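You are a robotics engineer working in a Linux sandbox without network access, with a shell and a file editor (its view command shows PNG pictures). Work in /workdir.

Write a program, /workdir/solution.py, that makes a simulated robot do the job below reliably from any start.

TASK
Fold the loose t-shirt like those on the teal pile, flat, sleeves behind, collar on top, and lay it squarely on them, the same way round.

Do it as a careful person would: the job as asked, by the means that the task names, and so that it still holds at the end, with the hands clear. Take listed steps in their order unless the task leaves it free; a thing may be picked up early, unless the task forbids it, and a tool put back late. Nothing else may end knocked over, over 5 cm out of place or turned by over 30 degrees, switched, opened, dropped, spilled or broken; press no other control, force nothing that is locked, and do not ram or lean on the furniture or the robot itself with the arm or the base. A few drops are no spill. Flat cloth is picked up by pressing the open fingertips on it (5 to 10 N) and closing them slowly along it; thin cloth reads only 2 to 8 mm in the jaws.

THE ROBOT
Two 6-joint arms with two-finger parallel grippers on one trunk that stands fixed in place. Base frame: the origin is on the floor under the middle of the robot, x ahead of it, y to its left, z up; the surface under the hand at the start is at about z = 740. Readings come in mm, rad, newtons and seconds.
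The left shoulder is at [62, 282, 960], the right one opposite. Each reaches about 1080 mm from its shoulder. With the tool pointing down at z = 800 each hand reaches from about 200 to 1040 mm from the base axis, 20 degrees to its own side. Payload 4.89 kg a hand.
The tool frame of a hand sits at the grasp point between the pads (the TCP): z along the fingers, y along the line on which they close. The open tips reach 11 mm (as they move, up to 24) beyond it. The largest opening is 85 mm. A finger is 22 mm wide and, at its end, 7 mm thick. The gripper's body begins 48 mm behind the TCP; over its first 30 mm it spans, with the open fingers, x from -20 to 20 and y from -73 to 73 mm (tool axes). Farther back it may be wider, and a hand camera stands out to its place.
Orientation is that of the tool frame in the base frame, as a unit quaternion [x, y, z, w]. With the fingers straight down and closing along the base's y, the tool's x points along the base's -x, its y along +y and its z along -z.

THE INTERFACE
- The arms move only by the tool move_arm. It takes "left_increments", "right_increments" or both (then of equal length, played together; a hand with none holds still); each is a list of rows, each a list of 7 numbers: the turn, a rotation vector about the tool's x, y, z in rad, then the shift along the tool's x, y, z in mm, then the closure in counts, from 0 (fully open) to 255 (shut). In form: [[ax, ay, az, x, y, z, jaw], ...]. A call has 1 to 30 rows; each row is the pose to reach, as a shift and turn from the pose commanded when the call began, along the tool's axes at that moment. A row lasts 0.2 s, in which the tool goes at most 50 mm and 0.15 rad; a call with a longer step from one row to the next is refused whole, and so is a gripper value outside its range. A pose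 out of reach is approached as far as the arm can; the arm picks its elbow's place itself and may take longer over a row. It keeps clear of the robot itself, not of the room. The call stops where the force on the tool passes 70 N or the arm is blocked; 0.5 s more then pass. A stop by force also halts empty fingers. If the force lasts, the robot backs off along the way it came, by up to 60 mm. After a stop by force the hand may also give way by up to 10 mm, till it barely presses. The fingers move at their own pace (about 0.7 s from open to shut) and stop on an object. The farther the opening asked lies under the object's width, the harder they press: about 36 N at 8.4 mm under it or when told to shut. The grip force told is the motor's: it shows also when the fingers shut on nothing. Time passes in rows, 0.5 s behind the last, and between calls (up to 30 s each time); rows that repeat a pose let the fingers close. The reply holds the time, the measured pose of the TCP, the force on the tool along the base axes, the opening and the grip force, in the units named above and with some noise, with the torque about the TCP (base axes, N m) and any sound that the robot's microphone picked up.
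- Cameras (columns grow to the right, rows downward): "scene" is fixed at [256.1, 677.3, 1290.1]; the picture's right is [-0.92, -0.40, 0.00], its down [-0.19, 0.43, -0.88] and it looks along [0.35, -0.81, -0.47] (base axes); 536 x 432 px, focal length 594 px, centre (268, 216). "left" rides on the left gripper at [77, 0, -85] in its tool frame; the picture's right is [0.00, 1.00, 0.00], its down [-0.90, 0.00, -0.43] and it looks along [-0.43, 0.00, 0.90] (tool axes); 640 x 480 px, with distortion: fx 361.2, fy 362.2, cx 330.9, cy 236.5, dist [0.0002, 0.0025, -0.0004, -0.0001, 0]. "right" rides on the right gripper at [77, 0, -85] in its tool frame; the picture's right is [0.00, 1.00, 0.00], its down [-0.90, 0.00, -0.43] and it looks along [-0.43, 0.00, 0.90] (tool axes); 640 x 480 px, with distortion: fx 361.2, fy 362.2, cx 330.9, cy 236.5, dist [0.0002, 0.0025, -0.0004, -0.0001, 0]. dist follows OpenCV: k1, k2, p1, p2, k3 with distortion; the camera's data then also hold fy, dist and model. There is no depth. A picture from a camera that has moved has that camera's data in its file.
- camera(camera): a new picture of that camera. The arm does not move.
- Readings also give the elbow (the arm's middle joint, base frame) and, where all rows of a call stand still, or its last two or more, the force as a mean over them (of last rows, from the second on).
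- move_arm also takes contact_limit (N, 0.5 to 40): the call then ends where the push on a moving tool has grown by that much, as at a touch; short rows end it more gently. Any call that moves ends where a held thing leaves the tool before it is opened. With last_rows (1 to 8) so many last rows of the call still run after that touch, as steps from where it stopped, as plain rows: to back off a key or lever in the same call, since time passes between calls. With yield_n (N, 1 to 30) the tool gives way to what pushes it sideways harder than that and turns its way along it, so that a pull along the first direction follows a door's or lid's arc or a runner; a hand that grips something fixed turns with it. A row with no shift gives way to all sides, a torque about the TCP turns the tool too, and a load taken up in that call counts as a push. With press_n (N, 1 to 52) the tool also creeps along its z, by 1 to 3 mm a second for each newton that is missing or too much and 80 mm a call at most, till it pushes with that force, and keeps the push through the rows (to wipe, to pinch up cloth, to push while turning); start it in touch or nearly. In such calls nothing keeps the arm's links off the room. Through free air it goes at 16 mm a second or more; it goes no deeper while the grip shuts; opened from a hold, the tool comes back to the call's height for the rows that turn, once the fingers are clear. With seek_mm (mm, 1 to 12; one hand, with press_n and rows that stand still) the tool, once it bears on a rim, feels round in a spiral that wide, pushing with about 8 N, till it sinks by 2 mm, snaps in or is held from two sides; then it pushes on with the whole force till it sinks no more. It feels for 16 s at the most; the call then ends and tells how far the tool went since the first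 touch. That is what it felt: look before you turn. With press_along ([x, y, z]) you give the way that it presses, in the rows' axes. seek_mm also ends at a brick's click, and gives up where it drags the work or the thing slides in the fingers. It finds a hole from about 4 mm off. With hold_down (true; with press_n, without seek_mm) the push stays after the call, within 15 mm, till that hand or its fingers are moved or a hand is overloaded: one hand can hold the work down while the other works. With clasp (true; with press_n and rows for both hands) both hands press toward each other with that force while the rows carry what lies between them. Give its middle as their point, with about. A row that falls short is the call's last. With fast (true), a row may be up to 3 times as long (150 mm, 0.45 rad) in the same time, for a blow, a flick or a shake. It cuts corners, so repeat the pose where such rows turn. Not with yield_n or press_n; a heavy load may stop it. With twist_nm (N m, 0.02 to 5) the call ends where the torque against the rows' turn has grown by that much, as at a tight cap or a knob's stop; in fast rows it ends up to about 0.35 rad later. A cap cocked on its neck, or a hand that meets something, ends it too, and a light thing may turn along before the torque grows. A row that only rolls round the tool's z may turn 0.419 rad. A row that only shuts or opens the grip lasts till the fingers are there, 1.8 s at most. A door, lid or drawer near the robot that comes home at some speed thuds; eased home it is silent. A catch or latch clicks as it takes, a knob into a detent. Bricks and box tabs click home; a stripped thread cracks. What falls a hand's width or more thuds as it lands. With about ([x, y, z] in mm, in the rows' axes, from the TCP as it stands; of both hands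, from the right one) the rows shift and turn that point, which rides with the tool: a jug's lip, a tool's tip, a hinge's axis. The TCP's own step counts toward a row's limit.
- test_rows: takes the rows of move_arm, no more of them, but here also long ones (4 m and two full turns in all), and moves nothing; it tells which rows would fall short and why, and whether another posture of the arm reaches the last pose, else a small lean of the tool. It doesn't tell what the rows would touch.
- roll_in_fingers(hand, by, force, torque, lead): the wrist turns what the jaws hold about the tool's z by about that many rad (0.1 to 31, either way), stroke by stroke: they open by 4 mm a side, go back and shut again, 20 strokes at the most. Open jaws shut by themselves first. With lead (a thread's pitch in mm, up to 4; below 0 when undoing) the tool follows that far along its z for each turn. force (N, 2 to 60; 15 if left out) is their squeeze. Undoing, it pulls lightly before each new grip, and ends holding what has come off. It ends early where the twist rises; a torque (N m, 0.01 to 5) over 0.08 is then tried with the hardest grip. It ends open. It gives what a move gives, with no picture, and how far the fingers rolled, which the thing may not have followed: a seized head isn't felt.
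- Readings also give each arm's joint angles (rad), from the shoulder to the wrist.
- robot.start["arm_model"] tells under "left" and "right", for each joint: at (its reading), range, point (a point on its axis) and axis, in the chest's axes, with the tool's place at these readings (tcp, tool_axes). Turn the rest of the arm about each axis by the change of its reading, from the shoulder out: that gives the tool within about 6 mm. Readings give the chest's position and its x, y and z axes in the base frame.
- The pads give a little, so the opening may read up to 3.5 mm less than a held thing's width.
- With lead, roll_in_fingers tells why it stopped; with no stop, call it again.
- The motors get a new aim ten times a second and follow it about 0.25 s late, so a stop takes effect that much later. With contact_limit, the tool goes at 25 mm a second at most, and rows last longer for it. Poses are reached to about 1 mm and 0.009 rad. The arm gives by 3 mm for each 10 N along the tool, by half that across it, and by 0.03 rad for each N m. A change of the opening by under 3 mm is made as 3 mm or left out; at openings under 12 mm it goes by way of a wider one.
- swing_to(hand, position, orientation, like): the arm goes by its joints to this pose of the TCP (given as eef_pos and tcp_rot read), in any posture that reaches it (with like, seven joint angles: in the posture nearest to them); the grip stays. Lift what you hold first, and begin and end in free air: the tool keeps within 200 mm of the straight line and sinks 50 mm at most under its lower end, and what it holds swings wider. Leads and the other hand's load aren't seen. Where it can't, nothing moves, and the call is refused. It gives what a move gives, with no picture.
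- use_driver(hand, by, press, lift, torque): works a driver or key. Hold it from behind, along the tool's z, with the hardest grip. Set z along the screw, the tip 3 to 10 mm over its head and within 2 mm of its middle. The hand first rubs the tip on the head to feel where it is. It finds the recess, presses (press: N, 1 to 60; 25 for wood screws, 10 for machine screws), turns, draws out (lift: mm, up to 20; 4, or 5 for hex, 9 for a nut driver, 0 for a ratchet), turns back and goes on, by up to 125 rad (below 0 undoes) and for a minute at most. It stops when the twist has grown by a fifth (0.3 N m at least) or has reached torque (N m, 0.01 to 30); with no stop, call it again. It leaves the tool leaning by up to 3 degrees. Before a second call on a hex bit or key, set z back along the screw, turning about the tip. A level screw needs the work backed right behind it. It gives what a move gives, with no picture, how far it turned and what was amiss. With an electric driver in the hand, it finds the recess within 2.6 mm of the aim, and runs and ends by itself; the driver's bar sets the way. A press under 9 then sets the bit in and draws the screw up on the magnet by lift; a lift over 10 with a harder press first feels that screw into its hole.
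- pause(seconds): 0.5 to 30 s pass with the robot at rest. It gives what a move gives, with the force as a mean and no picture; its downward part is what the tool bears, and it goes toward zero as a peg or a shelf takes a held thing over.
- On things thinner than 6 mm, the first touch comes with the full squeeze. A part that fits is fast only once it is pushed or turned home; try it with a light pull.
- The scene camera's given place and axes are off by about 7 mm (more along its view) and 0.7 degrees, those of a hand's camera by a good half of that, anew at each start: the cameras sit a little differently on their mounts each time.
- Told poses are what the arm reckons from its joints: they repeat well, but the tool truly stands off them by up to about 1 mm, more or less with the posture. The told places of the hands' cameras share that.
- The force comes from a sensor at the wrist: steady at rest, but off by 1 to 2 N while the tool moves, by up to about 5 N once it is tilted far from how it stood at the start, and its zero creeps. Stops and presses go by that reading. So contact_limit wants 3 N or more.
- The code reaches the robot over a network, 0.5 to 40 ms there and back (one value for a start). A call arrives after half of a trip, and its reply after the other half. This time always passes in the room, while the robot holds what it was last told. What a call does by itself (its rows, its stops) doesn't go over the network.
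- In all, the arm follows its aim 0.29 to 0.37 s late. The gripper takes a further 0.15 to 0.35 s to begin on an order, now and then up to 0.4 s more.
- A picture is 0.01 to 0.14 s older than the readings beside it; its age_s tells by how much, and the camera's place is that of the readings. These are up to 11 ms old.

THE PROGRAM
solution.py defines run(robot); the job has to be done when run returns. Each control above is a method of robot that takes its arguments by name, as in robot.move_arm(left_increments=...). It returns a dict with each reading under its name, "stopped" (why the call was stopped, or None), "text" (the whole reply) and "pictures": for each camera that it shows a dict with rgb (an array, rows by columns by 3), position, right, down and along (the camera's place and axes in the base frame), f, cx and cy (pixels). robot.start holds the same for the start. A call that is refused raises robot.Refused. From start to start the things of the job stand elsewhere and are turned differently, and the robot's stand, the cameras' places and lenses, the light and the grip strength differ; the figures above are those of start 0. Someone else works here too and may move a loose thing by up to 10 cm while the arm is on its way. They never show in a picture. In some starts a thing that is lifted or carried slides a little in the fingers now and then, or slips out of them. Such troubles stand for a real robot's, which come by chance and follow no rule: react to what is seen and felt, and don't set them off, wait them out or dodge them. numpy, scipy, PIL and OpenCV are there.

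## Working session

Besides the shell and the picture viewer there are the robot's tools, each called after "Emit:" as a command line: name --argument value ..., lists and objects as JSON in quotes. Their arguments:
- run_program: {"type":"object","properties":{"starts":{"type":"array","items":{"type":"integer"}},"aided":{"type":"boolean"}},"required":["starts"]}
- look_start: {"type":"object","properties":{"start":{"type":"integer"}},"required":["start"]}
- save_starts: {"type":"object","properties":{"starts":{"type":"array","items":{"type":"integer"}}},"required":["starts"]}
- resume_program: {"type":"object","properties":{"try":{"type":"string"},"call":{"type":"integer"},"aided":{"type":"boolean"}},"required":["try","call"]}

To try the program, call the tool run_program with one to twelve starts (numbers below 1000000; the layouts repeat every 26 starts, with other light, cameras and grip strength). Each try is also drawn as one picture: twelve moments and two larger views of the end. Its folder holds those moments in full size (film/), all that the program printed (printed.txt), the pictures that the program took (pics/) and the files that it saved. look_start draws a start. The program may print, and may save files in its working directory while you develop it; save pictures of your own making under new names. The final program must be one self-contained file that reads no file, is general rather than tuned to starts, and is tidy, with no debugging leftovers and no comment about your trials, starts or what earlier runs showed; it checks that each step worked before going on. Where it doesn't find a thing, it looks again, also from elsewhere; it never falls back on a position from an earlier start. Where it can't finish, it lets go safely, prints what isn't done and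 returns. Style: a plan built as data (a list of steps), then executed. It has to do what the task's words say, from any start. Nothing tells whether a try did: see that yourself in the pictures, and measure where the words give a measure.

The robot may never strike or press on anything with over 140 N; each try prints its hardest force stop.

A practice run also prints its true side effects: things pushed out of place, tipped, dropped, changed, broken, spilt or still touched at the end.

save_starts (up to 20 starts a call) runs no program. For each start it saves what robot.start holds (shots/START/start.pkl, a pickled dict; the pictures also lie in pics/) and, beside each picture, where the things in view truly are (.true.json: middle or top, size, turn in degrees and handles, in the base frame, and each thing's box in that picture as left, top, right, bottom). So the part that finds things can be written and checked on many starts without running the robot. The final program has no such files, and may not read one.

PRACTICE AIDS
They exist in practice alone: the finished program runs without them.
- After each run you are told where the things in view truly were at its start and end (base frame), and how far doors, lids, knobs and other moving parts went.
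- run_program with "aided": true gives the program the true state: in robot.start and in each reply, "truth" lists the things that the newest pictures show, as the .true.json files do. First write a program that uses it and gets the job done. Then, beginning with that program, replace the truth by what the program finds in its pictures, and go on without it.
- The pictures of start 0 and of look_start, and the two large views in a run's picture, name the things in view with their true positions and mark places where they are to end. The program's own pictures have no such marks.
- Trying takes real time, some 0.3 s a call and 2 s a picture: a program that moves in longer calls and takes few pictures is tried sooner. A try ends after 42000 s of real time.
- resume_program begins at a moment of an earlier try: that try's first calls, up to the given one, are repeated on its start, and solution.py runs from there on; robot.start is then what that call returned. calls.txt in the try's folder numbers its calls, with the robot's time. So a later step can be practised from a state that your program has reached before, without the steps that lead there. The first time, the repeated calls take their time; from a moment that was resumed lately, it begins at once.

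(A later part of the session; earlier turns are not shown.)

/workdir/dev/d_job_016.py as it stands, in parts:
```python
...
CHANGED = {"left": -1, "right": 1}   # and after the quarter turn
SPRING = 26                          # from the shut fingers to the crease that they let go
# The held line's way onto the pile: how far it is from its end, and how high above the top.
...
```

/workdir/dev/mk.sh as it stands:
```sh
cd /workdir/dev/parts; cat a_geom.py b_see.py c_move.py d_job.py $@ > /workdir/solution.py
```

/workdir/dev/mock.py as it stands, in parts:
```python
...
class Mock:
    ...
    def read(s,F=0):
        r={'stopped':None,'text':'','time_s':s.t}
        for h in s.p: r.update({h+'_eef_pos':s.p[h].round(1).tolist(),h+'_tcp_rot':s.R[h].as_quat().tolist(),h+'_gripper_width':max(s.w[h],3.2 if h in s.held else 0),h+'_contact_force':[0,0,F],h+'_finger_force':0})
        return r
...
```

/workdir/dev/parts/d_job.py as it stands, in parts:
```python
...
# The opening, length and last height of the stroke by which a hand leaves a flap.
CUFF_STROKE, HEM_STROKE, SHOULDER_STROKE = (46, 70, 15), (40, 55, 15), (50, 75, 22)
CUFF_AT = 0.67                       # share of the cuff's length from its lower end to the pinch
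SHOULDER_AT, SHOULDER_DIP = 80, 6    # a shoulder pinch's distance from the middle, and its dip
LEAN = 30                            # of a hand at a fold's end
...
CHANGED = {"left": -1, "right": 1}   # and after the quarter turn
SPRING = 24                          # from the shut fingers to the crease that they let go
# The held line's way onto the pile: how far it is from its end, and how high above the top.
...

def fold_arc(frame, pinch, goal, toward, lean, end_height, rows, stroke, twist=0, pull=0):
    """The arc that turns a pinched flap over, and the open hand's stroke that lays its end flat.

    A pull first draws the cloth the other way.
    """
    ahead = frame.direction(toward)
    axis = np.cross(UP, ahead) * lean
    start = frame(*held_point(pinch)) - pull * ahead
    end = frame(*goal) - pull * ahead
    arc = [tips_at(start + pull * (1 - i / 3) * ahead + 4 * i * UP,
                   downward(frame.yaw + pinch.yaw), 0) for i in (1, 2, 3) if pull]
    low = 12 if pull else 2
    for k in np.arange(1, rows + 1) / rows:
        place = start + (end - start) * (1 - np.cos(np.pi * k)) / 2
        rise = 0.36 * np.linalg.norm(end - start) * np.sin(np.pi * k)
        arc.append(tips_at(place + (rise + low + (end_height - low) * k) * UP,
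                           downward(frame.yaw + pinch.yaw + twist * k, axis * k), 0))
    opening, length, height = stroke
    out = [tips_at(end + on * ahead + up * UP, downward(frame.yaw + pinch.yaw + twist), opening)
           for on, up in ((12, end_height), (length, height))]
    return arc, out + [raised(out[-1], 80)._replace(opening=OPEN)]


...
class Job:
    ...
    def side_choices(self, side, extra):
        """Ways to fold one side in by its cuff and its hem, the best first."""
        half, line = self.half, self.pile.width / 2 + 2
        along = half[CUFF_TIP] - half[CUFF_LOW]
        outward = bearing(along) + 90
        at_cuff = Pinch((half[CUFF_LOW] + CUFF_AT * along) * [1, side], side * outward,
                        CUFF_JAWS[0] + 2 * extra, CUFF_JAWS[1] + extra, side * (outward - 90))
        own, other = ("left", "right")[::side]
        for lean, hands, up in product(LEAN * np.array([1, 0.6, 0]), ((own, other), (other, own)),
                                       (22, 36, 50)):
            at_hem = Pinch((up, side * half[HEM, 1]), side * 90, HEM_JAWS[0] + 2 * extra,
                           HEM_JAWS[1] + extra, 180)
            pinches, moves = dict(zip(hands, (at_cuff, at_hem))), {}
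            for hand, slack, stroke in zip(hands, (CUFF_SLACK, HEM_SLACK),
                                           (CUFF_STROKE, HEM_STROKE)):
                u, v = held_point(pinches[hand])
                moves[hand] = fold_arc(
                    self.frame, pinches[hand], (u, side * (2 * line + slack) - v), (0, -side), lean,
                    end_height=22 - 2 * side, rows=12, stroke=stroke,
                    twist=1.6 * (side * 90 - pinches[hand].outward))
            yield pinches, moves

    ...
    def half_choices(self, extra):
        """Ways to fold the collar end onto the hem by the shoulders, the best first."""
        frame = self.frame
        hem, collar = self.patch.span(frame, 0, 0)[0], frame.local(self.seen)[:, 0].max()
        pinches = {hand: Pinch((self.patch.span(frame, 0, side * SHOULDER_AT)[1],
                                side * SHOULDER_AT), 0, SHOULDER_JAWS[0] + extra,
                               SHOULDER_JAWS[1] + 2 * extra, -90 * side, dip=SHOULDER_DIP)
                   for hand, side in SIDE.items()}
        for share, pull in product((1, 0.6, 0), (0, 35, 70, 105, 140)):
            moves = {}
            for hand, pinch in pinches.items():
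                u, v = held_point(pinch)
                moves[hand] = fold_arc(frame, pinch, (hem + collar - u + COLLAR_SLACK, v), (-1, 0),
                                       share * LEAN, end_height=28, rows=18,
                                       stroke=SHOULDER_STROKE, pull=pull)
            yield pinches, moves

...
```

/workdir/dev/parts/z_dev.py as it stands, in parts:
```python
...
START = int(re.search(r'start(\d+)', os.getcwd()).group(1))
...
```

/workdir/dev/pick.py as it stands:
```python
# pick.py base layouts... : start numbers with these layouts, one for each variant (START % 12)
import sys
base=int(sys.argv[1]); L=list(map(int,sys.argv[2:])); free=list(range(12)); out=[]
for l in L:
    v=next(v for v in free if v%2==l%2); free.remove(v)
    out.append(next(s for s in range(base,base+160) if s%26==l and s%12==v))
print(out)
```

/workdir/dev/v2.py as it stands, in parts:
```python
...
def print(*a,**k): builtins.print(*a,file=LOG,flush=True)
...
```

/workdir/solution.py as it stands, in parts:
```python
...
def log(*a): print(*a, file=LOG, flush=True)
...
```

```bash
cd /workdir; cat > dev/sleeves.py <<'E'
import re,sys,glob
for run in sys.argv[1:]:
    for f in sorted(glob.glob(f'/workdir/runs/{run}_start*/log.txt')):
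        L=open(f).read()
        T=re.findall(r'TRUE own (\[\[.*?\]\]) neck (\[.*?\]) top (\d+).*box (.*) open (\S+)',L)
        if len(T)<6: continue
        c=[eval(t[0]) for t in T]; h=L.split('fold the collar')[1].split('turn the')[0]
        w=re.findall(r'w(\d\.\d) ',h)[-2:]; n=len(re.findall(' no: ',h))
        v=re.findall(r'variant (.*)',L)
        print(f.split('/')[-2][:13].ljust(13),'strip',c[-4][2][:2],c[-4][3][:2],'half',c[-3][2][:2],c[-3][3][:2],'top',T[-3][2],'end',[[-a,-b] for a,b,_ in c[-1][2:]],T[-1][4],'w',*w,'no',n,*v)
E
python3 dev/sleeves.py 021 022 025 | sed 's/, /,/g' | cut -c1-150; grep -h "rise = " runs/0*_start*/solution.py | sort | uniq -c
```

```text
     37             rise = 0.36 * np.linalg.norm(end - start) * np.sin(np.pi * k)
    129         rise = 0.36 * np.linalg.norm(end - start) * np.sin(np.pi * k)Traceback (most recent call last):
  File "/workdir/dev/sleeves.py", line 7, in <module>
    c=[eval(t[0]) for t in T]; h=L.split('fold the collar')[1].split('turn the')[0]
                                 ~~~~~~~~~~~~~~~~~~~~~~~~~~^^^
IndexError: list index out of range
```

```bash
cd /workdir; sed -i "s/if len(T)<6: continue/if len(T)<6 or 'check that' not in L: continue/" dev/sleeves.py; python3 dev/sleeves.py 018 021 022 025 | sed 's/, /,/g' | cut -c1-150; grep -H "rise = \|np.sin(np.pi" runs/0*_start*/solution.py | sed 's/_start[0-9]*//' | sort | uniq -c | cut -c1-170
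```

```text
018_start546  strip [379,-56] [387,9] half [-11,-52] [36,-50] top 48 end [[-32,-18],[31,-51]] 0.29 w 3.3 2.1 no 0 [(12,28,0,50),(75,22,0,50)] (30,18,0
018_start548  strip [384,-52] [378,44] half [-16,-47] [25,-76] top 38 end [[-31,-35],[12,-75]] 0.3 w 3.3 3.3 no 6 None (55,40,30,18,0)
018_start549  strip [-15,-42] [39,-78] half [-11,-42] [43,-76] top 43 end [[-8,-48],[38,-74]] 0.28 w 4.0 2.4 no 1 [(12,28,0,50),(75,22,0,50)] (30,18,0
018_start551  strip [7,-63] [48,-64] half [5,-60] [46,-60] top 66 end [[23,-57],[65,-61]] 0.29 w 3.2 1.5 no 4 None (55,40,30,18,0)
018_start561  strip [379,-53] [395,18] half [-15,-58] [35,-64] top 39 end [[-45,-25],[33,-70]] 0.3 w 3.9 2.3 no 2 [(12,28,0,50),(75,22,0,50)] (30,18,0
018_start572  strip [391,-46] [400,20] half [-20,-41] [44,-65] top 43 end [[-19,-29],[59,-57]] 0.28 w 4.3 2.3 no 5 None (55,40,30,18,0)
018_start575  strip [397,-30] [396,18] half [-4,-51] [48,-81] top 64 end [[-29,-6],[66,-75]] 0.29 w 4.4 2.0 no 6 None (55,40,30,18,0)
018_start577  strip [374,-42] [388,34] half [12,-25] [10,-1] top 50 end [[-2,-15],[5,8]] 0.3 w 4.4 1.6 no 0 [(10,32,0.5,44),(65,32,0,44)] (30,18,0)
018_start598  strip [394,21] [391,26] half [43,42] [43,-65] top 60 end [[12,41],[29,-60]] 0.29 w 4.8 2.9 no 0 [(10,32,0.5,44),(65,32,0,44)] (30,18,0)
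018_start601  strip [388,-45] [396,19] half [-26,-37] [28,-102] top 51 end [[-16,-36],[15,-94]] 0.28 w 5.2 2.0 no 1 [(10,32,0.5,44),(65,32,0,44)] (30,
018_start603  strip [386,-51] [388,39] half [-11,-47] [31,-70] top 43 end [[-15,-41],[17,-62]] 0.29 w 3.6 2.7 no 0 [(12,28,0,50),(75,22,0,50)] (30,18,
018_start619  strip [390,-44] [385,21] half [-19,-48] [18,-65] top 41 end [[-19,-47],[15,-63]] 0.28 w 3.2 2.3 no 0 [(10,32,0.5,44),(65,32,0,44)] (30,1
022_start862  strip [380,-56] [399,20] half [-17,-47] [-15,-59] top 41 end [[-7,-37],[0,-56]] 0.28 w 6.0 6.0 no 1 (27,5) (38,8) 7
022_start876  strip [388,-48] [378,55] half [-16,-45] [11,-53] top 44 end [[-45,-25],[10,-52]] 0.28 w 6.0 4.8 no 0 (24,7) (42,6) 6
022_start894  strip [381,-50] [382,50] half [2,-35] [13,-80] top 39 end [[-35,-16],[15,-63]] 0.28 w 5.2 5.2 no 2 (27,5) (42,6) 6
022_start902  strip [377,-52] [381,73] half [-18,-55] [36,-77] top 36 end [[-12,-57],[21,-80]] 0.27 w 5.8 2.6 no 0 (27,5) (36,6) 7
022_start913  strip [364,-81] [379,51] half [-3,-71] [-37,-1] top 36 end [[-3,-69],[-33,-3]] 0.28 w 3.6 4.4 no 1 (24,7) (38,8) 7
022_start939  strip [392,-48] [381,45] half [-25,-48] [15,-61] top 34 end [[-66,17],[6,-59]] 0.3 w 5.0 4.7 no 1 (27,5) (42,6) 6
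022_start944  strip [374,-62] [389,46] half [-16,-54] [19,-37] top 38 end [[-17,-46],[24,-26]] 0.27 w 4.9 4.9 no 15 (24,7) (36,6) 7
022_start965  strip [388,-45] [392,48] half [-13,-39] [9,7] top 35 end [[-42,-3],[0,-2]] 0.29 w 6.3 4.0 no 1 (24,7) (36,6) 7
022_start991  strip [385,-50] [386,41] half [-16,-45] [18,-78] top 36 end [[-25,-33],[15,-72]] 0.28 w 5.1 3.1 no 1 (27,5) (38,8) 7
022_start993  strip [389,-38] [389,30] half [-10,-61] [14,-28] top 36 end [[-17,-51],[12,-25]] 0.28 w 4.0 5.7 no 0 (24,7) (42,6) 6
022_start995  strip [386,-44] [392,26] half [-20,-43] [24,-48] top 40 end [[-13,-50],[33,-44]] 0.28 w 3.8 3.5 no 0 (27,5) (36,6) 7
025_start1001 strip [383,-55] [386,48] half [-18,-48] [30,-78] top 35 end [[-45,-22],[33,-75]] 0.28 w 5.3 5.9 no 2
025_start1015 strip [374,-57] [390,43] half [7,-35] [26,-63] top 39 end [[-16,-27],[30,-62]] 0.28 w 6.4 6.1 no 0
025_start1033 strip [367,-58] [383,50] half [-2,-49] [9,-40] top 37 end [[-11,-42],[13,-38]] 0.27 w 4.8 6.0 no 0
025_start1042 strip [390,-45] [384,48] half [-32,-45] [20,-66] top 53 end [[-30,-44],[20,-63]] 0.28 w 4.8 6.3 no 0
025_start1050 strip [390,-46] [376,63] half [2,-60] [8,-61] top 40 end [[-27,-46],[-2,-51]] 0.28 w 4.1 3.5 no 1
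025_start1080 strip [381,-51] [367,72] half [-14,-57] [53,-88] top 42 end [[-23,-51],[47,-90]] 0.27 w 4.4 4.4 no 2
025_start1082 strip [382,-55] [381,48] half [-17,-49] [26,-74] top 42 end [[-30,-36],[21,-75]] 0.28 w 5.9 4.8 no 0
025_start1088 strip [385,-52] [384,40] half [-2,-33] [-4,-6] top 38 end [[-33,-21],[-24,5]] 0.3 w 4.8 4.4 no 0
025_start1096 strip [374,-60] [383,56] half [-11,-50] [16,-72] top 35 end [[-16,-37],[27,-68]] 0.27 w 4.8 5.1 no 1
025_start1101 strip [364,-35] [326,98] half [0,-60] [51,46] top 47 end [[-24,-52],[14,40]] 0.27 w 4.5 2.0 no 0
025_start1103 strip [380,-55] [389,35] half [-19,-56] [39,-73] top 37 end [[-19,-57],[37,-74]] 0.27 w 4.4 3.9 no 0
025_start1143 strip [400,-21] [376,60] half [-16,8] [29,-85] top 39 end [[-33,21],[28,-78]] 0.29 w 4.8 4.8 no 1
     12 runs/010/solution.py:            rise = 0.36 * np.linalg.norm(end - start) * np.sin(np.pi * k)
     12 runs/011/solution.py:            rise = 0.36 * np.linalg.norm(end - start) * np.sin(np.pi * k)
     12 runs/012/solution.py:            rise = 0.36 * np.linalg.norm(end - start) * np.sin(np.pi * k)
      1 runs/013/solution.py:            rise = 0.36 * np.linalg.norm(end - start) * np.sin(np.pi * k)
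     12 runs/014/solution.py:        rise = 0.36 * np.linalg.norm(end - start) * np.sin(np.pi * k)
      1 runs/015/solution.py:        rise = 0.36 * np.linalg.norm(end - start) * np.sin(np.pi * k)
     12 runs/016/solution.py:        rise = 0.36 * np.linalg.norm(end - start) * np.sin(np.pi * k)
     12 runs/017/solution.py:        rise = 0.36 * np.linalg.norm(end - start) * np.sin(np.pi * k)
     12 runs/018/solution.py:        rise = 0.36 * np.linalg.norm(end - start) * np.sin(np.pi * k)
     12 runs/019/solution.py:        rise = 0.36 * np.linalg.norm(end - start) * np.sin(np.pi * k)
     12 runs/020/solution.py:        rise = 0.36 * np.linalg.norm(end - start) * np.sin(np.pi * k)
     12 runs/021/solution.py:        rise = 0.36 * np.linalg.norm(end - start) * np.sin(np.pi * k)
     12 runs/022/solution.py:        rise = 0.36 * np.linalg.norm(end - start) * np.sin(np.pi * k)
      8 runs/023/solution.py:        rise = 0.36 * np.linalg.norm(end - start) * np.sin(np.pi * k)
     12 runs/024/solution.py:        rise = 0.36 * np.linalg.norm(end - start) * np.sin(np.pi * k)
     12 runs/025/solution.py:        rise = 0.36 * np.linalg.norm(end - start) * np.sin(np.pi * k)
```

```bash
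cd /workdir; cp dev/parts/d_job.py dev/d_job_025.py; python3 - <<'E'
p='dev/parts/d_job.py'; s=open(p).read()
s=s.replace('''def fold_arc(frame, pinch, goal, toward, lean, end_height, rows, stroke, twist=0, pull=0):''','''def fold_arc(frame, pinch, goal, toward, lean, arch, end_height, rows, stroke, twist=0, pull=0):''')
s=s.replace("rise = 0.36 * np","rise = arch * np")
s=s.replace('''CUFF_AT = 0.67 ''','''SIDE_ARCH, HALF_ARCH = 0.36, 0.36    # the height of a fold's arc, as a share of its span
CUFF_AT = 0.67 ''')
s=s.replace('''                    end_height=22 - 2 * side, rows=12, stroke=stroke,''','''                    SIDE_ARCH, end_height=22 - 2 * side, rows=12, stroke=stroke,''')
s=s.replace('''share * LEAN, end_height=28, rows=18,''','''share * LEAN, HALF_ARCH, end_height=28, rows=18,''')
s=s.replace('''(CUFF_STROKE, HEM_STROKE)):''','''(CUFF_STROKE[side], HEM_STROKE)):''')
s=s.replace('''CUFF_STROKE, HEM_STROKE, SHOULDER_STROKE = (46, 70, 15), (40, 55, 15), (50, 75, 22)''','''CUFF_STROKE = {1: (46, 70, 15), -1: (46, 70, 19)}     # the second sleeve lies on the first
HEM_STROKE, SHOULDER_STROKE = (40, 55, 15), (50, 75, 22)''')
open(p,'w').write(s)
E
cat > dev/parts/z_var.py <<'E'
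V = START % 12
HALF_ARCH = (0.26, 0.19, 0.13)[V % 3]
CUFF_STROKE = [{1: (46, 70, 15), -1: (46, 70, 19)}, {1: (46, 70, 18), -1: (46, 70, 22)}][(V // 3) % 2]
log('variant', HALF_ARCH, CUFF_STROKE[1][2])
E
sh dev/mk.sh z_dev.py z_var.py; python3 dev/mock.py 3 2>&1 | tail -8; python3 dev/pick.py 1170 0 1 2 3 5 6 9 10 11 12 14 25
```

```text
Stopped: the shirt does not lie squarely on the pile. Not done: check that it lies squarely
3 t=159 [-146. -104.] [112. 104.] []
[1248, 1249, 1250, 1251, 1253, 1228, 1231, 1206, 1233, 1208, 1210, 1247]
```

Emit:
run_program --starts '[1248,1249,1250,1251,1253,1228,1231,1206,1233,1208,1210,1247]' --aided true

```text
start 1248: the program ran to its end; ended at 129 s after 101 calls; force stops 0; side effects: none; picture: runs/026_start1248/film.png
truly, at the start (base frame, mm): teal t-shirt middle [540.0, 103.0, 742.0], its own corners (two of the hem, then the upper outer ends) [[310.0, -115.0, 742.0], [256.0, 246.0, 742.0], [625.0, 393.0, 743.0], [706.0, -150.0, 743.0]], the middle of its top edge [761.0, 136.0, 742.0], 100% lying open; folded teal t-shirt middle [463.0, -438.0, 771.0], turned -67.0 degrees; folded teal t-shirt middle [470.0, -429.0, 750.0], turned -69.0 degrees
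truly, at the end (base frame, mm): teal t-shirt middle [451.0, -443.0, 794.0], its own corners (two of the hem, then the upper outer ends) [[549.0, -372.0, 794.0], [591.0, -441.0, 793.0], [481.0, -391.0, 800.0], [446.0, -445.0, 786.0]], the middle of its top edge [554.0, -397.0, 791.0], 29% lying open; folded teal t-shirt middle [463.0, -438.0, 771.0], turned -67.0 degrees; folded teal t-shirt middle [470.0, -429.0, 750.0], turned -69.0 degrees

start 1249: the program ran to its end; ended at 128 s after 101 calls; force stops 0; side effects: none; picture: runs/026_start1249/film.png
truly, at the start (base frame, mm): teal t-shirt middle [591.0, 79.0, 742.0], its own corners (two of the hem, then the upper outer ends) [[312.0, -73.0, 742.0], [354.0, 289.0, 743.0], [748.0, 337.0, 743.0], [686.0, -208.0, 743.0]], the middle of its top edge [813.0, 54.0, 742.0], 100% lying open; folded teal t-shirt middle [416.0, -367.0, 771.0], turned -98.0 degrees; folded teal t-shirt middle [426.0, -371.0, 750.0], turned -100.0 degrees
truly, at the end (base frame, mm): teal t-shirt middle [402.0, -365.0, 792.0], its own corners (two of the hem, then the upper outer ends) [[543.0, -330.0, 792.0], [522.0, -428.0, 801.0], [434.0, -346.0, 798.0], [439.0, -399.0, 787.0]], the middle of its top edge [497.0, -399.0, 790.0], 30% lying open; folded teal t-shirt middle [416.0, -367.0, 771.0], turned -98.0 degrees; folded teal t-shirt middle [426.0, -371.0, 750.0], turned -100.0 degrees

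start 1250: the program ran to its end; ended at 134 s after 105 calls; force stops 0; side effects: none; picture: runs/026_start1250/film.png
truly, at the start (base frame, mm): teal t-shirt middle [659.0, 122.0, 742.0], its own corners (two of the hem, then the upper outer ends) [[383.0, -35.0, 742.0], [418.0, 328.0, 742.0], [812.0, 383.0, 743.0], [759.0, -163.0, 743.0]], the middle of its top edge [882.0, 101.0, 742.0], 100% lying open; folded teal t-shirt middle [592.0, -379.0, 771.0], turned -103.0 degrees; folded teal t-shirt middle [601.0, -381.0, 750.0], turned -105.0 degrees
truly, at the end (base frame, mm): teal t-shirt middle [581.0, -378.0, 792.0], its own corners (two of the hem, then the upper outer ends) [[732.0, -369.0, 787.0], [707.0, -470.0, 787.0], [623.0, -359.0, 794.0], [592.0, -409.0, 786.0]], the middle of its top edge [678.0, -396.0, 788.0], 31% lying open; folded teal t-shirt middle [592.0, -379.0, 771.0], turned -103.0 degrees; folded teal t-shirt middle [601.0, -381.0, 750.0], turned -105.0 degrees

start 1251: the program ran to its end; ended at 131 s after 109 calls; force stops 0; side effects: none; picture: runs/026_start1251/film.png
truly, at the start (base frame, mm): teal t-shirt middle [497.0, -31.0, 742.0], its own corners (two of the hem, then the upper outer ends) [[224.0, -192.0, 742.0], [252.0, 171.0, 742.0], [645.0, 233.0, 743.0], [602.0, -314.0, 743.0]], the middle of its top edge [720.0, -48.0, 742.0], 100% lying open; folded teal t-shirt middle [499.0, -508.0, 771.0], turned -112.0 degrees; folded teal t-shirt middle [509.0, -505.0, 750.0], turned -114.0 degrees
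truly, at the end (base frame, mm): teal t-shirt middle [484.0, -503.0, 793.0], its own corners (two of the hem, then the upper outer ends) [[595.0, -527.0, 796.0], [582.0, -591.0, 793.0], [541.0, -494.0, 803.0], [500.0, -549.0, 787.0]], the middle of its top edge [589.0, -535.0, 795.0], 28% lying open; folded teal t-shirt middle [499.0, -508.0, 771.0], turned -112.0 degrees; folded teal t-shirt middle [509.0, -505.0, 750.0], turned -114.0 degrees

start 1253: the program ran to its end; ended at 142 s after 117 calls; force stops 0; side effects: none; picture: runs/026_start1253/film.png
truly, at the start (base frame, mm): teal t-shirt middle [547.0, -29.0, 742.0], its own corners (two of the hem, then the upper outer ends) [[271.0, -186.0, 742.0], [306.0, 177.0, 742.0], [699.0, 233.0, 743.0], [648.0, -314.0, 743.0]], the middle of its top edge [770.0, -50.0, 742.0], 100% lying open; folded teal t-shirt middle [431.0, -448.0, 771.0], turned -78.0 degrees; folded teal t-shirt middle [442.0, -436.0, 750.0], turned -80.0 degrees
truly, at the end (base frame, mm): teal t-shirt middle [414.0, -452.0, 793.0], its own corners (two of the hem, then the upper outer ends) [[532.0, -366.0, 802.0], [550.0, -463.0, 797.0], [443.0, -417.0, 797.0], [449.0, -468.0, 786.0]], the middle of its top edge [509.0, -425.0, 788.0], 30% lying open; folded teal t-shirt middle [431.0, -448.0, 771.0], turned -78.0 degrees; folded teal t-shirt middle [442.0, -436.0, 750.0], turned -80.0 degrees

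start 1228: the program ran to its end; ended at 130 s after 101 calls; force stops 0; side effects: none; picture: runs/026_start1228/film.png
truly, at the start (base frame, mm): teal t-shirt middle [531.0, 20.0, 742.0], its own corners (two of the hem, then the upper outer ends) [[277.0, -170.0, 742.0], [266.0, 194.0, 742.0], [649.0, 299.0, 743.0], [666.0, -250.0, 743.0]], the middle of its top edge [755.0, 27.0, 742.0], 100% lying open; folded teal t-shirt middle [510.0, -477.0, 771.0], turned -73.0 degrees; folded teal t-shirt middle [520.0, -464.0, 750.0], turned -75.0 degrees
truly, at the end (base frame, mm): teal t-shirt middle [493.0, -482.0, 792.0], its own corners (two of the hem, then the upper outer ends) [[624.0, -394.0, 784.0], [614.0, -449.0, 799.0], [509.0, -440.0, 794.0], [529.0, -489.0, 787.0]], the middle of its top edge [577.0, -445.0, 793.0], 31% lying open

start 1231: the program ran to its end; ended at 129 s after 102 calls; force stops 0; side effects: none; picture: runs/026_start1231/film.png
truly, at the start (base frame, mm): teal t-shirt middle [623.0, 97.0, 742.0], its own corners (two of the hem, then the upper outer ends) [[332.0, -31.0, 742.0], [404.0, 327.0, 742.0], [801.0, 341.0, 743.0], [694.0, -197.0, 743.0]], the middle of its top edge [842.0, 53.0, 742.0], 100% lying open; folded teal t-shirt middle [579.0, -391.0, 771.0], turned -85.0 degrees; folded teal t-shirt middle [591.0, -382.0, 750.0], turned -87.0 degrees
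truly, at the end (base frame, mm): teal t-shirt middle [565.0, -392.0, 793.0], its own corners (two of the hem, then the upper outer ends) [[683.0, -348.0, 801.0], [697.0, -415.0, 799.0], [595.0, -345.0, 805.0], [594.0, -424.0, 793.0]], the middle of its top edge [677.0, -379.0, 795.0], 28% lying open; folded teal t-shirt middle [579.0, -391.0, 771.0], turned -85.0 degrees; folded teal t-shirt middle [591.0, -382.0, 750.0], turned -87.0 degrees

start 1206: the program ran to its end; ended at 138 s after 116 calls; force stops 0; side effects: none; picture: runs/026_start1206/film.png
truly, at the start (base frame, mm): teal t-shirt middle [482.0, -89.0, 742.0], its own corners (two of the hem, then the upper outer ends) [[219.0, -267.0, 742.0], [226.0, 98.0, 742.0], [614.0, 183.0, 743.0], [604.0, -366.0, 743.0]], the middle of its top edge [706.0, -93.0, 742.0], 100% lying open; folded teal t-shirt middle [404.0, -559.0, 771.0], turned -92.0 degrees; folded teal t-shirt middle [413.0, -557.0, 750.0], turned -94.0 degrees
truly, at the end (base frame, mm): teal t-shirt middle [374.0, -557.0, 792.0], its own corners (two of the hem, then the upper outer ends) [[498.0, -511.0, 793.0], [485.0, -591.0, 790.0], [400.0, -511.0, 795.0], [403.0, -601.0, 791.0]], the middle of its top edge [486.0, -554.0, 788.0], 26% lying open; folded teal t-shirt middle [404.0, -559.0, 771.0], turned -92.0 degrees; folded teal t-shirt middle [413.0, -557.0, 750.0], turned -94.0 degrees

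start 1233: the program ran to its end; ended at 126 s after 102 calls; force stops 0; side effects: none; picture: runs/026_start1233/film.png
truly, at the start (base frame, mm): teal t-shirt middle [568.0, 101.0, 742.0], its own corners (two of the hem, then the upper outer ends) [[314.0, -89.0, 742.0], [303.0, 275.0, 742.0], [686.0, 380.0, 743.0], [703.0, -169.0, 743.0]], the middle of its top edge [792.0, 108.0, 742.0], 100% lying open; folded teal t-shirt middle [568.0, -345.0, 771.0], turned -87.0 degrees; folded teal t-shirt middle [578.0, -339.0, 750.0], turned -90.0 degrees
truly, at the end (base frame, mm): teal t-shirt middle [558.0, -346.0, 792.0], its own corners (two of the hem, then the upper outer ends) [[678.0, -303.0, 794.0], [683.0, -384.0, 794.0], [603.0, -312.0, 798.0], [596.0, -378.0, 790.0]], the middle of its top edge [672.0, -343.0, 789.0], 28% lying open; folded teal t-shirt middle [568.0, -345.0, 771.0], turned -87.0 degrees; folded teal t-shirt middle [578.0, -339.0, 750.0], turned -90.0 degrees

start 1208: the program ran to its end; ended at 136 s after 102 calls; force stops 0; side effects: none; picture: runs/026_start1208/film.png
truly, at the start (base frame, mm): teal t-shirt middle [595.0, 33.0, 742.0], its own corners (two of the hem, then the upper outer ends) [[336.0, -150.0, 742.0], [335.0, 215.0, 742.0], [721.0, 308.0, 743.0], [723.0, -241.0, 743.0]], the middle of its top edge [819.0, 34.0, 742.0], 100% lying open; folded teal t-shirt middle [534.0, -488.0, 771.0], turned -60.0 degrees; folded teal t-shirt middle [540.0, -480.0, 750.0], turned -62.0 degrees
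truly, at the end (base frame, mm): teal t-shirt middle [514.0, -498.0, 792.0], its own corners (two of the hem, then the upper outer ends) [[608.0, -402.0, 791.0], [666.0, -472.0, 794.0], [494.0, -444.0, 796.0], [566.0, -527.0, 796.0]], the middle of its top edge [591.0, -438.0, 787.0], 29% lying open; folded teal t-shirt middle [534.0, -488.0, 771.0], turned -60.0 degrees; folded teal t-shirt middle [540.0, -480.0, 750.0], turned -62.0 degrees

start 1210: the program ran to its end; ended at 128 s after 100 calls; force stops 0; side effects: none; picture: runs/026_start1210/film.png
truly, at the start (base frame, mm): teal t-shirt middle [517.0, 92.0, 742.0], its own corners (two of the hem, then the upper outer ends) [[241.0, -65.0, 742.0], [276.0, 298.0, 742.0], [670.0, 353.0, 743.0], [617.0, -193.0, 743.0]], the middle of its top edge [740.0, 71.0, 742.0], 100% lying open; folded teal t-shirt middle [476.0, -411.0, 771.0], turned -78.0 degrees; folded teal t-shirt middle [487.0, -398.0, 750.0], turned -81.0 degrees
truly, at the end (base frame, mm): teal t-shirt middle [460.0, -413.0, 793.0], its own corners (two of the hem, then the upper outer ends) [[575.0, -359.0, 797.0], [603.0, -446.0, 797.0], [503.0, -376.0, 794.0], [489.0, -441.0, 787.0]], the middle of its top edge [563.0, -381.0, 792.0], 29% lying open; folded teal t-shirt middle [476.0, -411.0, 771.0], turned -78.0 degrees; folded teal t-shirt middle [487.0, -398.0, 750.0], turned -81.0 degrees

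start 1247: the program ran to its end; ended at 129 s after 105 calls; force stops 0; side effects: none; picture: runs/026_start1247/film.png
truly, at the start (base frame, mm): teal t-shirt middle [507.0, -13.0, 742.0], its own corners (two of the hem, then the upper outer ends) [[276.0, -232.0, 742.0], [224.0, 129.0, 742.0], [593.0, 276.0, 743.0], [672.0, -267.0, 743.0]], the middle of its top edge [729.0, 19.0, 742.0], 100% lying open; folded teal t-shirt middle [403.0, -457.0, 771.0], turned -90.0 degrees; folded teal t-shirt middle [412.0, -453.0, 750.0], turned -92.0 degrees
truly, at the end (base frame, mm): teal t-shirt middle [387.0, -462.0, 792.0], its own corners (two of the hem, then the upper outer ends) [[522.0, -424.0, 795.0], [526.0, -504.0, 795.0], [417.0, -433.0, 791.0], [411.0, -484.0, 787.0]], the middle of its top edge [481.0, -464.0, 787.0], 29% lying open
```

```bash
cd /workdir; python3 dev/sleeves.py 026 | sed 's/, /,/g' | cut -c1-150 | sort -k17; python3 dev/drag.py 026;  python3 dev/three.py 026 1248 1251 1206 1233 1249 1228 1231 1210 1250 1253 1208 1247
```

```text
026_start1208 strip [371,-54] [373,75] half [0,-62] [-11,66] top 35 end [[12,-58],[-9,50]] 0.29 w 4.8 4.8 no 0 0.13 15
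026_start1250 strip [381,-49] [390,46] half [-2,-51] [9,41] top 37 end [[-26,-27],[-7,28]] 0.31 w 5.9 5.6 no 0 0.13 15
026_start1253 strip [-5,-50] [18,29] half [-3,-49] [20,29] top 30 end [[-21,-29],[-16,22]] 0.3 w 4.8 4.8 no 0 0.13 18
026_start1231 strip [383,-56] [389,44] half [-15,-59] [-13,54] top 36 end [[-21,-46],[-13,33]] 0.28 w 5.3 5.9 no 0 0.19 15
026_start1249 strip [383,-43] [386,37] half [-14,-33] [-12,52] top 32 end [[-16,-24],[-28,28]] 0.3 w 3.6 4.0 no 0 0.19 15
026_start1228 strip [380,-56] [386,51] half [-13,-52] [-5,52] top 35 end [[-10,-38],[-14,14]] 0.31 w 4.8 6.0 no 0 0.19 18
026_start1248 strip [385,-60] [390,43] half [-20,-53] [20,2] top 35 end [[-36,-37],[17,0]] 0.29 w 4.3 4.9 no 0 0.26 15
026_start1233 strip [380,-57] [381,54] half [-17,-56] [-17,50] top 33 end [[-36,-32],[-27,34]] 0.28 w 4.8 5.4 no 0 0.26 18
026_start1247 strip [384,-52] [385,46] half [-9,-51] [-3,53] top 36 end [[-13,-26],[-7,25]] 0.29 w 5.2 6.4 no 1 0.13 18
026_start1251 strip [382,-55] [394,41] half [-19,-55] [1,53] top 36 end [[-35,-30],[-17,36]] 0.28 w 5.0 5.0 no 1 0.26 18
026_start1210 strip [387,-48] [382,48] half [-14,-48] [-7,45] top 34 end [[-35,-29],[-8,32]] 0.29 w 4.8 5.6 no 2 0.19 18
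026_start1206 strip [381,-53] [383,44] half [-18,-48] [-12,54] top 39 end [[4,-49],[-2,40]] 0.26 w 4.8 6.5 no 2 0.26 15
026_start1206 L 3.2 3.2 3.2 g37.9 tip [380, -52, 12] top 22 edge 104 100     | R 3.5 3.2 3.2 g11.1 tip [383, 44, 18] top 25 edge -104 -101    0.26 15
026_start1208 L 2.4 2.4 2.4 g33.1 tip [372, -55, 11] top 20 edge 101 98      | R 4.8 4.4 4.4 g3.7 tip [373, 75, 19] top 20 edge -94 -90       0.13 15
026_start1210 L 3.6 3.2 3.2 g37.0 tip [383, -47, 15] top 22 edge 103 100     | R 3.2 3.2 2.8 g36.5 tip [382, 48, 19] top 24 edge -105 -102    0.19 18
026_start1228 L 4.8 4.4 4.4 g6.7 tip [377, -54, 15] top 21 edge 102 99       | R 3.2 3.2 3.2 g42.8 tip [386, 51, 14] top 25 edge -107 -105    0.19 18
026_start1231 L 5.6 3.6 3.1 g24.4 tip [383, -55, 11] top 22 edge 99 95       | L 3.6 3.6 3.1 g24.4 tip [389, 44, 15] top 26 edge -103 -102    0.19 15
026_start1233 L 4.4 4.1 3.7 g3.2 tip [378, -56, 13] top 18 edge 102 98       | R 4.8 4.8 4.4 g4.6 tip [381, 54, 13] top 26 edge -107 -103     0.26 18
026_start1247 L 4.0 4.0 3.6 g18.5 tip [382, -52, 10] top 24 edge 101 99      | R 5.2 5.2 3.6 g20.9 tip [385, 46, 15] top 29 edge -104 -101    0.13 18
026_start1248 L 4.1 4.1 3.5 g9.5 tip [383, -59, 16] top 18 edge 98 98        | R 3.5 3.2 3.2 g26.9 tip [390, 43, 16] top 35 edge -108 -103    0.26 15
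026_start1249 L 3.6 3.6 3.2 g13.0 tip [381, -43, 5] top 27 edge 89 79        | R 3.2 2.8 2.8 g37.4 tip [386, 37, 14] top 30 edge -113 -109    0.19 15
026_start1250 L 3.8 3.1 3.1 g21.6 tip [380, -49, 10] top 21 edge 102 99      | L 5.2 5.2 3.5 g24.7 tip [390, 46, 14] top 37 edge -103 -102    0.13 15
026_start1251 L 5.0 5.0 4.3 g3.9 tip [380, -55, 11] top 19 edge 100 98       | R 4.3 4.3 4.0 g4.8 tip [394, 41, 13] top 32 edge -100 -89      0.26 18
026_start1253 L 4.3 4.1 4.1 g10.0 tip [379, -46, 12] top 20 edge 107 102     | R 4.1 3.6 3.6 g8.4 tip [382, 51, 13] top 37 edge -105 -99      0.13 18
1248 -105/98 -112/100 -103/98 | 4.3 4.9 | tops [7, 18, 35, 35, 36, 75] neck [-115, 4, 8] [101, 2, 51] [[-118,102],[-117,-101],[116,-107],[110,105]] 5
1251 -108/96 -106/100 -89/97 | 5.0 5.0 | tops [7, 19, 32, 36, 33, 75] neck [-117, 1, 6] [95, 10, 55] [[-119,-100],[114,-104],[106,100],[-120,103]] 5
1206 -107/102 -110/103 -101/99 | 4.8 6.5 | tops [7, 22, 25, 39, 36, 78] neck [-117, 8, 6] [84, 10, 48] [[-130,98],[-121,-97],[95,-99],[90,115]] 5
1233 -106/98 -111/102 -103/99 | 4.8 5.4 | tops [9, 18, 26, 33, 30, 71] neck [-117, -4, 6] [104, -1, 49] [[-119,104],[-120,-99],[114,-109],[116,103]] 5
1249 -109/101 -114/97 -109/80 | 3.6 4.0 | tops [7, 27, 30, 32, 34, 73] neck [-107, 13, 6] [85, -20, 50] [[-120,-99],[118,-107],[120,116],[-117,102]] 5
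1228 -106/98 -111/102 -105/99 | 4.8 6.0 | tops [7, 21, 25, 35, 31, 78] neck [-110, -5, 6] [73, 14, 53] [[-121,97],[-119,-104],[130,-86],[131,105]] 5
1231 -103/104 -109/103 -102/94 | 5.3 5.9 | tops [7, 22, 26, 36, 33, 75] neck [-114, 0, 11] [99, 5, 55] [[-122,100],[-117,-104],[122,-97],[116,97]] 5
1210 -104/100 -110/103 -102/98 | 4.8 5.6 | tops [7, 22, 24, 34, 32, 75] neck [-114, -1, 9] [93, 12, 52] [[-124,102],[-118,-100],[116,-115],[115,101]] 5
1250 -102/104 -109/104 -102/97 | 5.9 5.6 | tops [8, 21, 37, 37, 33, 78] neck [-103, -2, 7] [88, 3, 48] [[-117,-98],[129,-111],[132,107],[-118,104]] 5
1253 -108/99 -109/104 -99/100 | 4.8 4.8 | tops [7, 20, 37, 35, 30, 33, 79] neck [-102, -7, 6] [84, 8, 48] [[-120,100],[-119,-100],[122,-105],[125,97]] 6
1208 -96/102 -101/104 -90/98 | 4.8 4.8 | tops [7, 20, 20, 35, 32, 75] neck [-103, -1, 6] [75, 15, 47] [[-118,97],[-120,-101],[122,-106],[111,110]] 5
1247 -106/100 -111/102 -101/98 | 5.2 6.4 | tops [7, 24, 29, 36, 32, 75] neck [-108, 4, 9] [77, -5, 47] [[-117,98],[-119,-101],[124,-106],[125,103]] 5
```

View /workdir/dev/t.png

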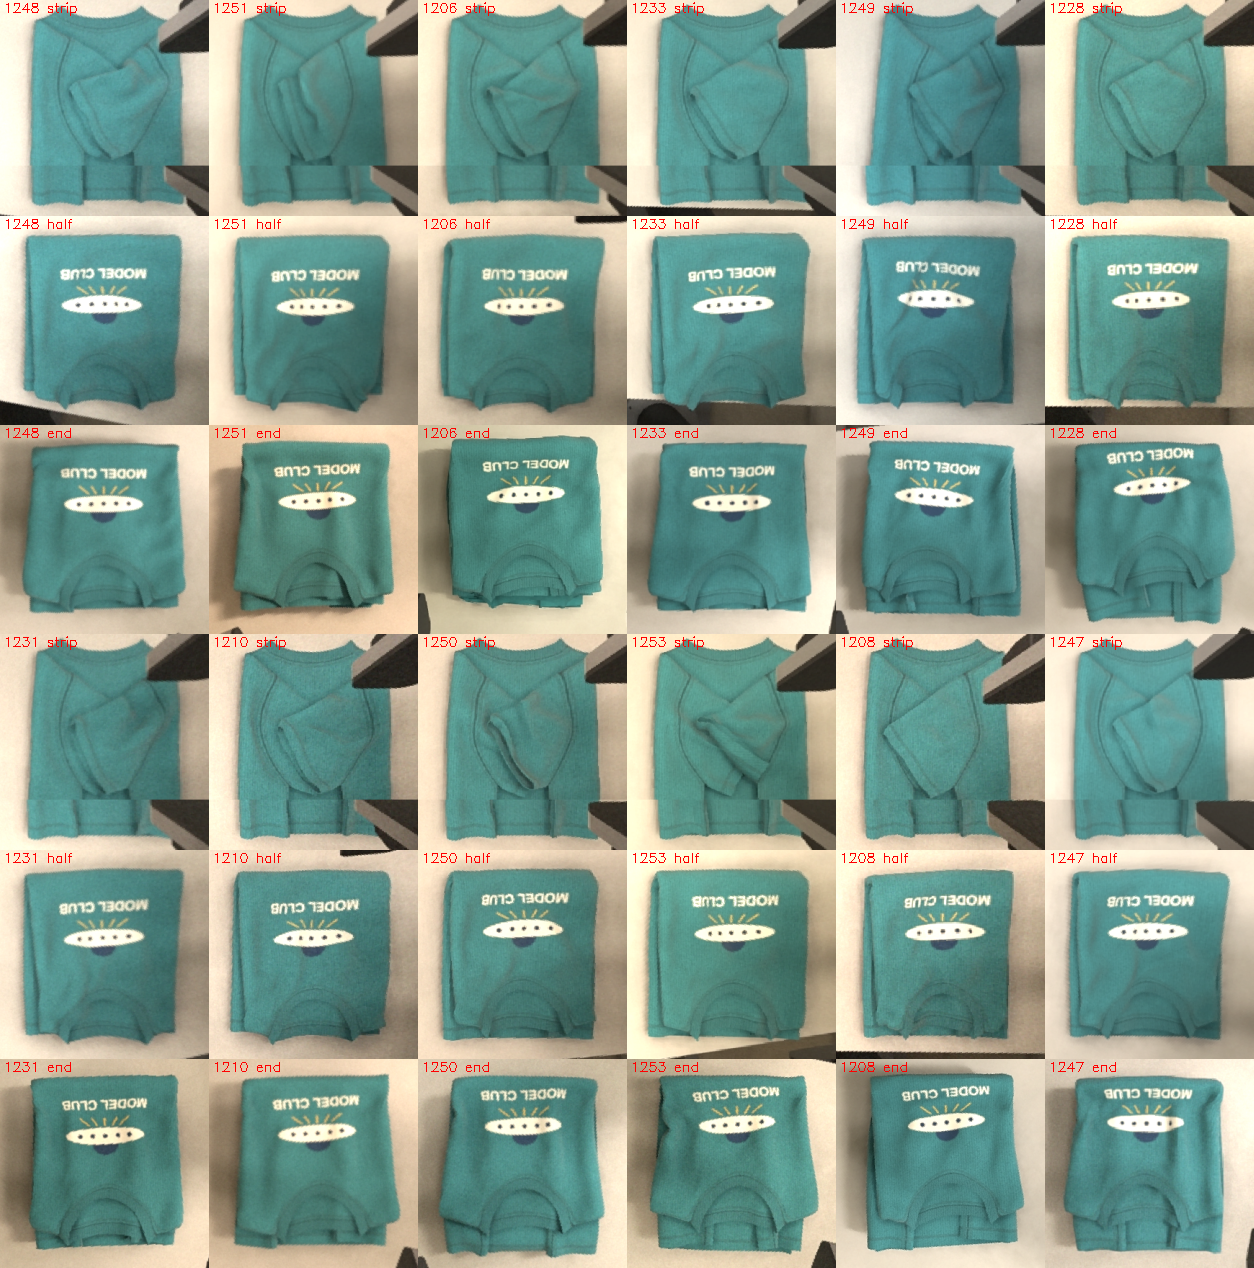

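```bash
cd /workdir; cat > dev/outl.py <<'E'
"""outl.py RUN...: the end outline (pile frame): u range, v range at crease / middle / shoulders, widest"""
import sys,glob,re,cv2,numpy as np
for run in sys.argv[1:]:
    rows=[]
    for f in sorted(glob.glob(f'/workdir/runs/{run}_start*/end.png')):
        b,g,r=cv2.GaussianBlur(cv2.imread(f).astype('f4'),(0,0),1).transpose(2,0,1); m=np.uint8((g-r)/(r+g+b+25)>.07); m=cv2.morphologyEx(m,cv2.MORPH_OPEN,np.ones((3,3)))
        c=max(cv2.findContours(m,cv2.RETR_EXTERNAL,cv2.CHAIN_APPROX_NONE)[0],key=cv2.contourArea)[:,0]; u,v=169-c[:,1],159-c[:,0]
        L=open(f[:-7]+'log.txt').read(); T=re.findall(r'neck (\[.*?\]) top (\d+)',L); var=re.findall(r'variant (.*)',L); near=re.findall(r'near \[\s*(\S+)',L)
        sp=lambda a,b:(v[(u>a)&(u<b)].min(),v[(u>a)&(u<b)].max())
        x=[u.min(),u.max(),*sp(-110,-60),*sp(-60,20),*sp(20,140)]; rows.append(x)
        print(f.split('/')[-2].ljust(14),'u %4d %3d  v crease %4d %3d mid %4d %3d shoulder %4d %3d'%tuple(x),'width',v.max()-v.min(),'neck',*(T[-3][0],T[-2][0],T[-1][0]) if T else '',near[-1],*var)
    print('mean',np.mean(rows,0).round(),'sd',np.std(rows,0).round(1))
E
python3 dev/outl.py 025 026 | sed 's/, /,/g'; python3 dev/outl.py 022 | tail -1; grep -A14 "fold the collar" runs/026_start1253/log.txt | cut -c1-220 | head -5;  grep -A22 "turn the fol" runs/026_start1253/log.txt | cut -c1-200
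```

```text
025_start1001  u -121 119  v crease -101  97 mid -112 100 shoulder -118 104 width 222 neck [-116,-5,2] [-118,-9,3] [107,5,49] -24.
025_start1015  u -125 110  v crease -105 104 mid -108 108 shoulder -112 111 width 223 neck [-119,4,2] [-118,2,5] [103,0,52] -12.
025_start1033  u -122 113  v crease  -97 103 mid  -99 104 shoulder -104 108 width 212 neck [-116,-2,4] [-116,-2,7] [102,0,54] -6.
025_start1042  u -115 119  v crease  -99  99 mid -102 101 shoulder -105 104 width 209 neck [-75,3,16] [-116,-7,9] [111,4,49] 0.
025_start1050  u -120 112  v crease  -99 103 mid -109 108 shoulder -114 111 width 225 neck [-116,-9,7] [-113,-11,10] [99,14,54] -18.
025_start1080  u -117 123  v crease  -98 100 mid  -98 106 shoulder  -95 110 width 208 neck [-118,-18,10] [-117,-22,12] [108,20,58] 0.
025_start1082  u -120 119  v crease -105 101 mid -106 105 shoulder -109 111 width 220 neck [-117,-7,8] [-119,-11,8] [107,7,49] -6.
025_start1088  u -117 120  v crease -109 100 mid -116 110 shoulder -122 115 width 237 neck [-115,4,6] [-109,1,8] [98,-8,53] -12.
025_start1096  u -132 109  v crease -105  99 mid -110  98 shoulder -115  99 width 216 neck [-119,2,2] [-115,-1,2] [98,-10,49] -30.
025_start1101  u -124 113  v crease  -92  97 mid  -95 109 shoulder  -95 114 width 209 neck [-74,10,22] [-73,11,17] [93,19,48] 0.
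025_start1103  u -116 122  v crease  -98 103 mid  -98 102 shoulder  -98 104 width 202 neck [-118,-8,5] [-117,-12,7] [110,12,55] 0.
025_start1143  u -125 115  v crease -112 101 mid -126  99 shoulder -134  99 width 235 neck [-118,-8,7] [-113,-8,7] [102,-13,49] -24.
mean [-121.  116. -102.  101. -107.  104. -110.  108.] sd [ 4.6  4.5  5.4  2.3  8.5  4.  11.1  5.2]
026_start1206  u -129 108  v crease -105 106 mid -105 108 shoulder -100 110 width 215 neck [-117,8,6] [-108,4,7] [84,10,48] -18. 0.26 15
026_start1208  u -124 121  v crease  -96 100 mid -102 109 shoulder -102 114 width 216 neck [-103,-1,6] [-95,-8,8] [75,15,47] -6. 0.13 15
026_start1210  u -122 116  v crease  -99 104 mid -103 111 shoulder -108 118 width 226 neck [-114,-1,9] [-109,-5,7] [93,12,52] 0. 0.19 18
026_start1228  u -121 129  v crease -102 108 mid -103 116 shoulder -102 117 width 220 neck [-110,-5,6] [-97,-8,7] [73,14,53] 0. 0.19 18
026_start1231  u -122 118  v crease -101 100 mid -100 105 shoulder -104 108 width 212 neck [-114,0,11] [-113,0,12] [99,5,55] 0. 0.19 15
026_start1233  u -120 112  v crease -100 101 mid -109 105 shoulder -116 109 width 225 neck [-117,-4,6] [-115,0,8] [104,-1,49] 0. 0.26 18
026_start1247  u -121 123  v crease -102 101 mid -113 101 shoulder -118 101 width 219 neck [-108,4,9] [-98,4,11] [77,-5,47] -24. 0.13 18
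026_start1248  u -118 114  v crease -101 102 mid -108 107 shoulder -113 111 width 224 neck [-115,4,8] [-117,2,8] [101,2,51] -12. 0.26 15
026_start1249  u -122 119  v crease -101 103 mid -108 108 shoulder -109 110 width 219 neck [-107,13,6] [-100,12,6] [85,-20,50] -12. 0.19 15
026_start1250  u -121 129  v crease -100 102 mid -111 106 shoulder -115 112 width 227 neck [-103,-2,7] [-95,-4,7] [88,3,48] 0. 0.13 15
026_start1251  u -121 111  v crease -100 104 mid -105 106 shoulder -110 109 width 219 neck [-117,1,6] [-109,-4,8] [95,10,55] 0. 0.26 18
026_start1253  u -121 123  v crease -101 104 mid -108 115 shoulder -112 119 width 231 neck [-102,-7,6] [-95,-15,7] [84,8,48] -12. 0.13 18
mean [-122.  119. -101.  103. -106.  108. -109.  112.] sd [2.5 6.5 2.  2.3 3.7 4.1 5.8 4.8]
mean [-122.  113. -102.  102. -109.  105. -112.  107.] sd [6.5 4.5 3.5 1.4 6.  2.8 7.8 3.7]
fold the collar end onto the hem t=52.7  
   mismatch 0.00
   mismatch 0.00
   press 3  t=57.7 L[748.  35. 766.] Fz9.0 w40.7 g0.8 R[ 733. -124.  766.] Fz8.1 w40.5 g1.4 
   press 6  t=59.6 L[730.  36. 768.] Fz6.9 w6.4 g16.4 R[ 715. -123.  768.] Fz7.4 w6.4 g15.5 
turn the folded shirt t=71.0  
   # turn [464. -31.] -> [432. 216.  18. 102.]
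   mismatch 0.00
   mismatch 0.04
   press 3  t=75.5 L[483.  42. 772.] Fz3.6 w37.7 g0.4 R[ 460. -106.  772.] Fz4.0 w38.4 g0.1 
   press 6  t=77.4 L[468.  45. 773.] Fz8.6 w7.1 g25.0 R[ 444. -104.  773.] Fz8.2 w4.1 g40.0 
   move 2  t=78.5 L[466.  46. 794.] Fz-1.3 w6.9 g23.1 R[ 442. -104.  796.] Fz-0.1 w3.6 g39.8 
   move 3  t=79.8 L[468.  45. 777.] Fz2.7 w6.9 g23.5 R[ 444. -104.  776.] Fz3.7 w3.6 g40.2 
   TRUE own [[-112, -36, 16], [-113, 48, 14], [-3, -49, 17], [20, 29, 5]] neck [-102, -7, 6] top 30.0 box [[-118, -101], [113, -100], [112, 99], [-116, 111]] open 0.28
   sides [-108.8  107. ] [-108.   108.1] [-106.9  106.2] ends [-114.   109.4] [-116.8  112.6] [-114.7  115.4] [-116.7  116.3] [-119.3  114.8] at [357.5 -14. ] -9.3
   # turn [439. -27.] -> [407. 219.  18. 102.]
   mismatch 0.00
   mismatch 0.04
   press 3  t=89.1 L[460.  45. 771.] Fz4.8 w42.4 g0.8 R[ 435. -103.  772.] Fz2.7 w42.4 g0.5 
   press 3  t=90.4 L[460.  45. 770.] Fz6.1 w42.8 g1.2 R[ 435. -103.  771.] Fz5.3 w42.4 g0.8 
   press 6  t=93.2 L[442.  49. 772.] Fz7.7 w7.6 g29.7 R[ 418. -100.  773.] Fz10.7 w7.1 g20.0 
   move 2  t=94.3 L[440.  50. 793.] Fz-0.8 w7.6 g28.5 R[ 417. -101.  794.] Fz-0.1 w6.9 g17.7 
   move 21  t=99.2 L[333. 204. 783.] Fz0.6 w7.1 g28.0 R[482. 235. 783.] Fz-0.5 w6.4 g15.4 
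   TRUE own [[-117, -40, 17], [-117, 43, 15], [1, -55, 16], [17, 24, 5]] neck [-95, -15, 7] top 33.0 box [[112, 99], [-120, 106], [-122, -106], [117, -99]] open 0.29
   sides [-106.8  105.9] [-104.8  105.9] [-104.2  105. ] ends [-123.6  111.5] [-117.   113.4] [-115.6  117.4] [-117.5  117.6] [-119.8  116.8] at [420.2 133.6] 100.5
   real 1418
lay the shirt on the pile t=105.0  
   mismatch 0.00 pile 0.00 0.00
```

```bash
cd /workdir; python3 - <<'E'
p='dev/parts/d_job.py'; s=open(p).read()
s=s.replace("{1: (46, 70, 15), -1: (46, 70, 19)}","{1: (46, 70, 18), -1: (46, 70, 20)}").replace("SPRING = 24 ","SPRING = 26 ").replace("0.36, 0.36 ","0.36, 0.21 ")
open(p,'w').write(s)
E
cat > dev/parts/z_var.py <<'E'
V = START % 12
HALF_ARCH, COLLAR_SLACK = ((0.23, -24), (0.19, -32), (0.22, -34))[V % 3]
CUFF_SLACK = (19, 12)[(V // 3) % 2]
log('variant', HALF_ARCH, COLLAR_SLACK, CUFF_SLACK)
E
sh dev/mk.sh z_dev.py z_var.py; python3 dev/mock.py 3 2>&1 | tail -2; python3 dev/pick.py 1260 4 7 8 13 15 16 17 18 19 20 21 22
```

```text
3 t=158 [-143. -104.] [119. 104.] []
[1356, 1333, 1334, 1287, 1289, 1264, 1291, 1266, 1293, 1268, 1295, 1270]
```

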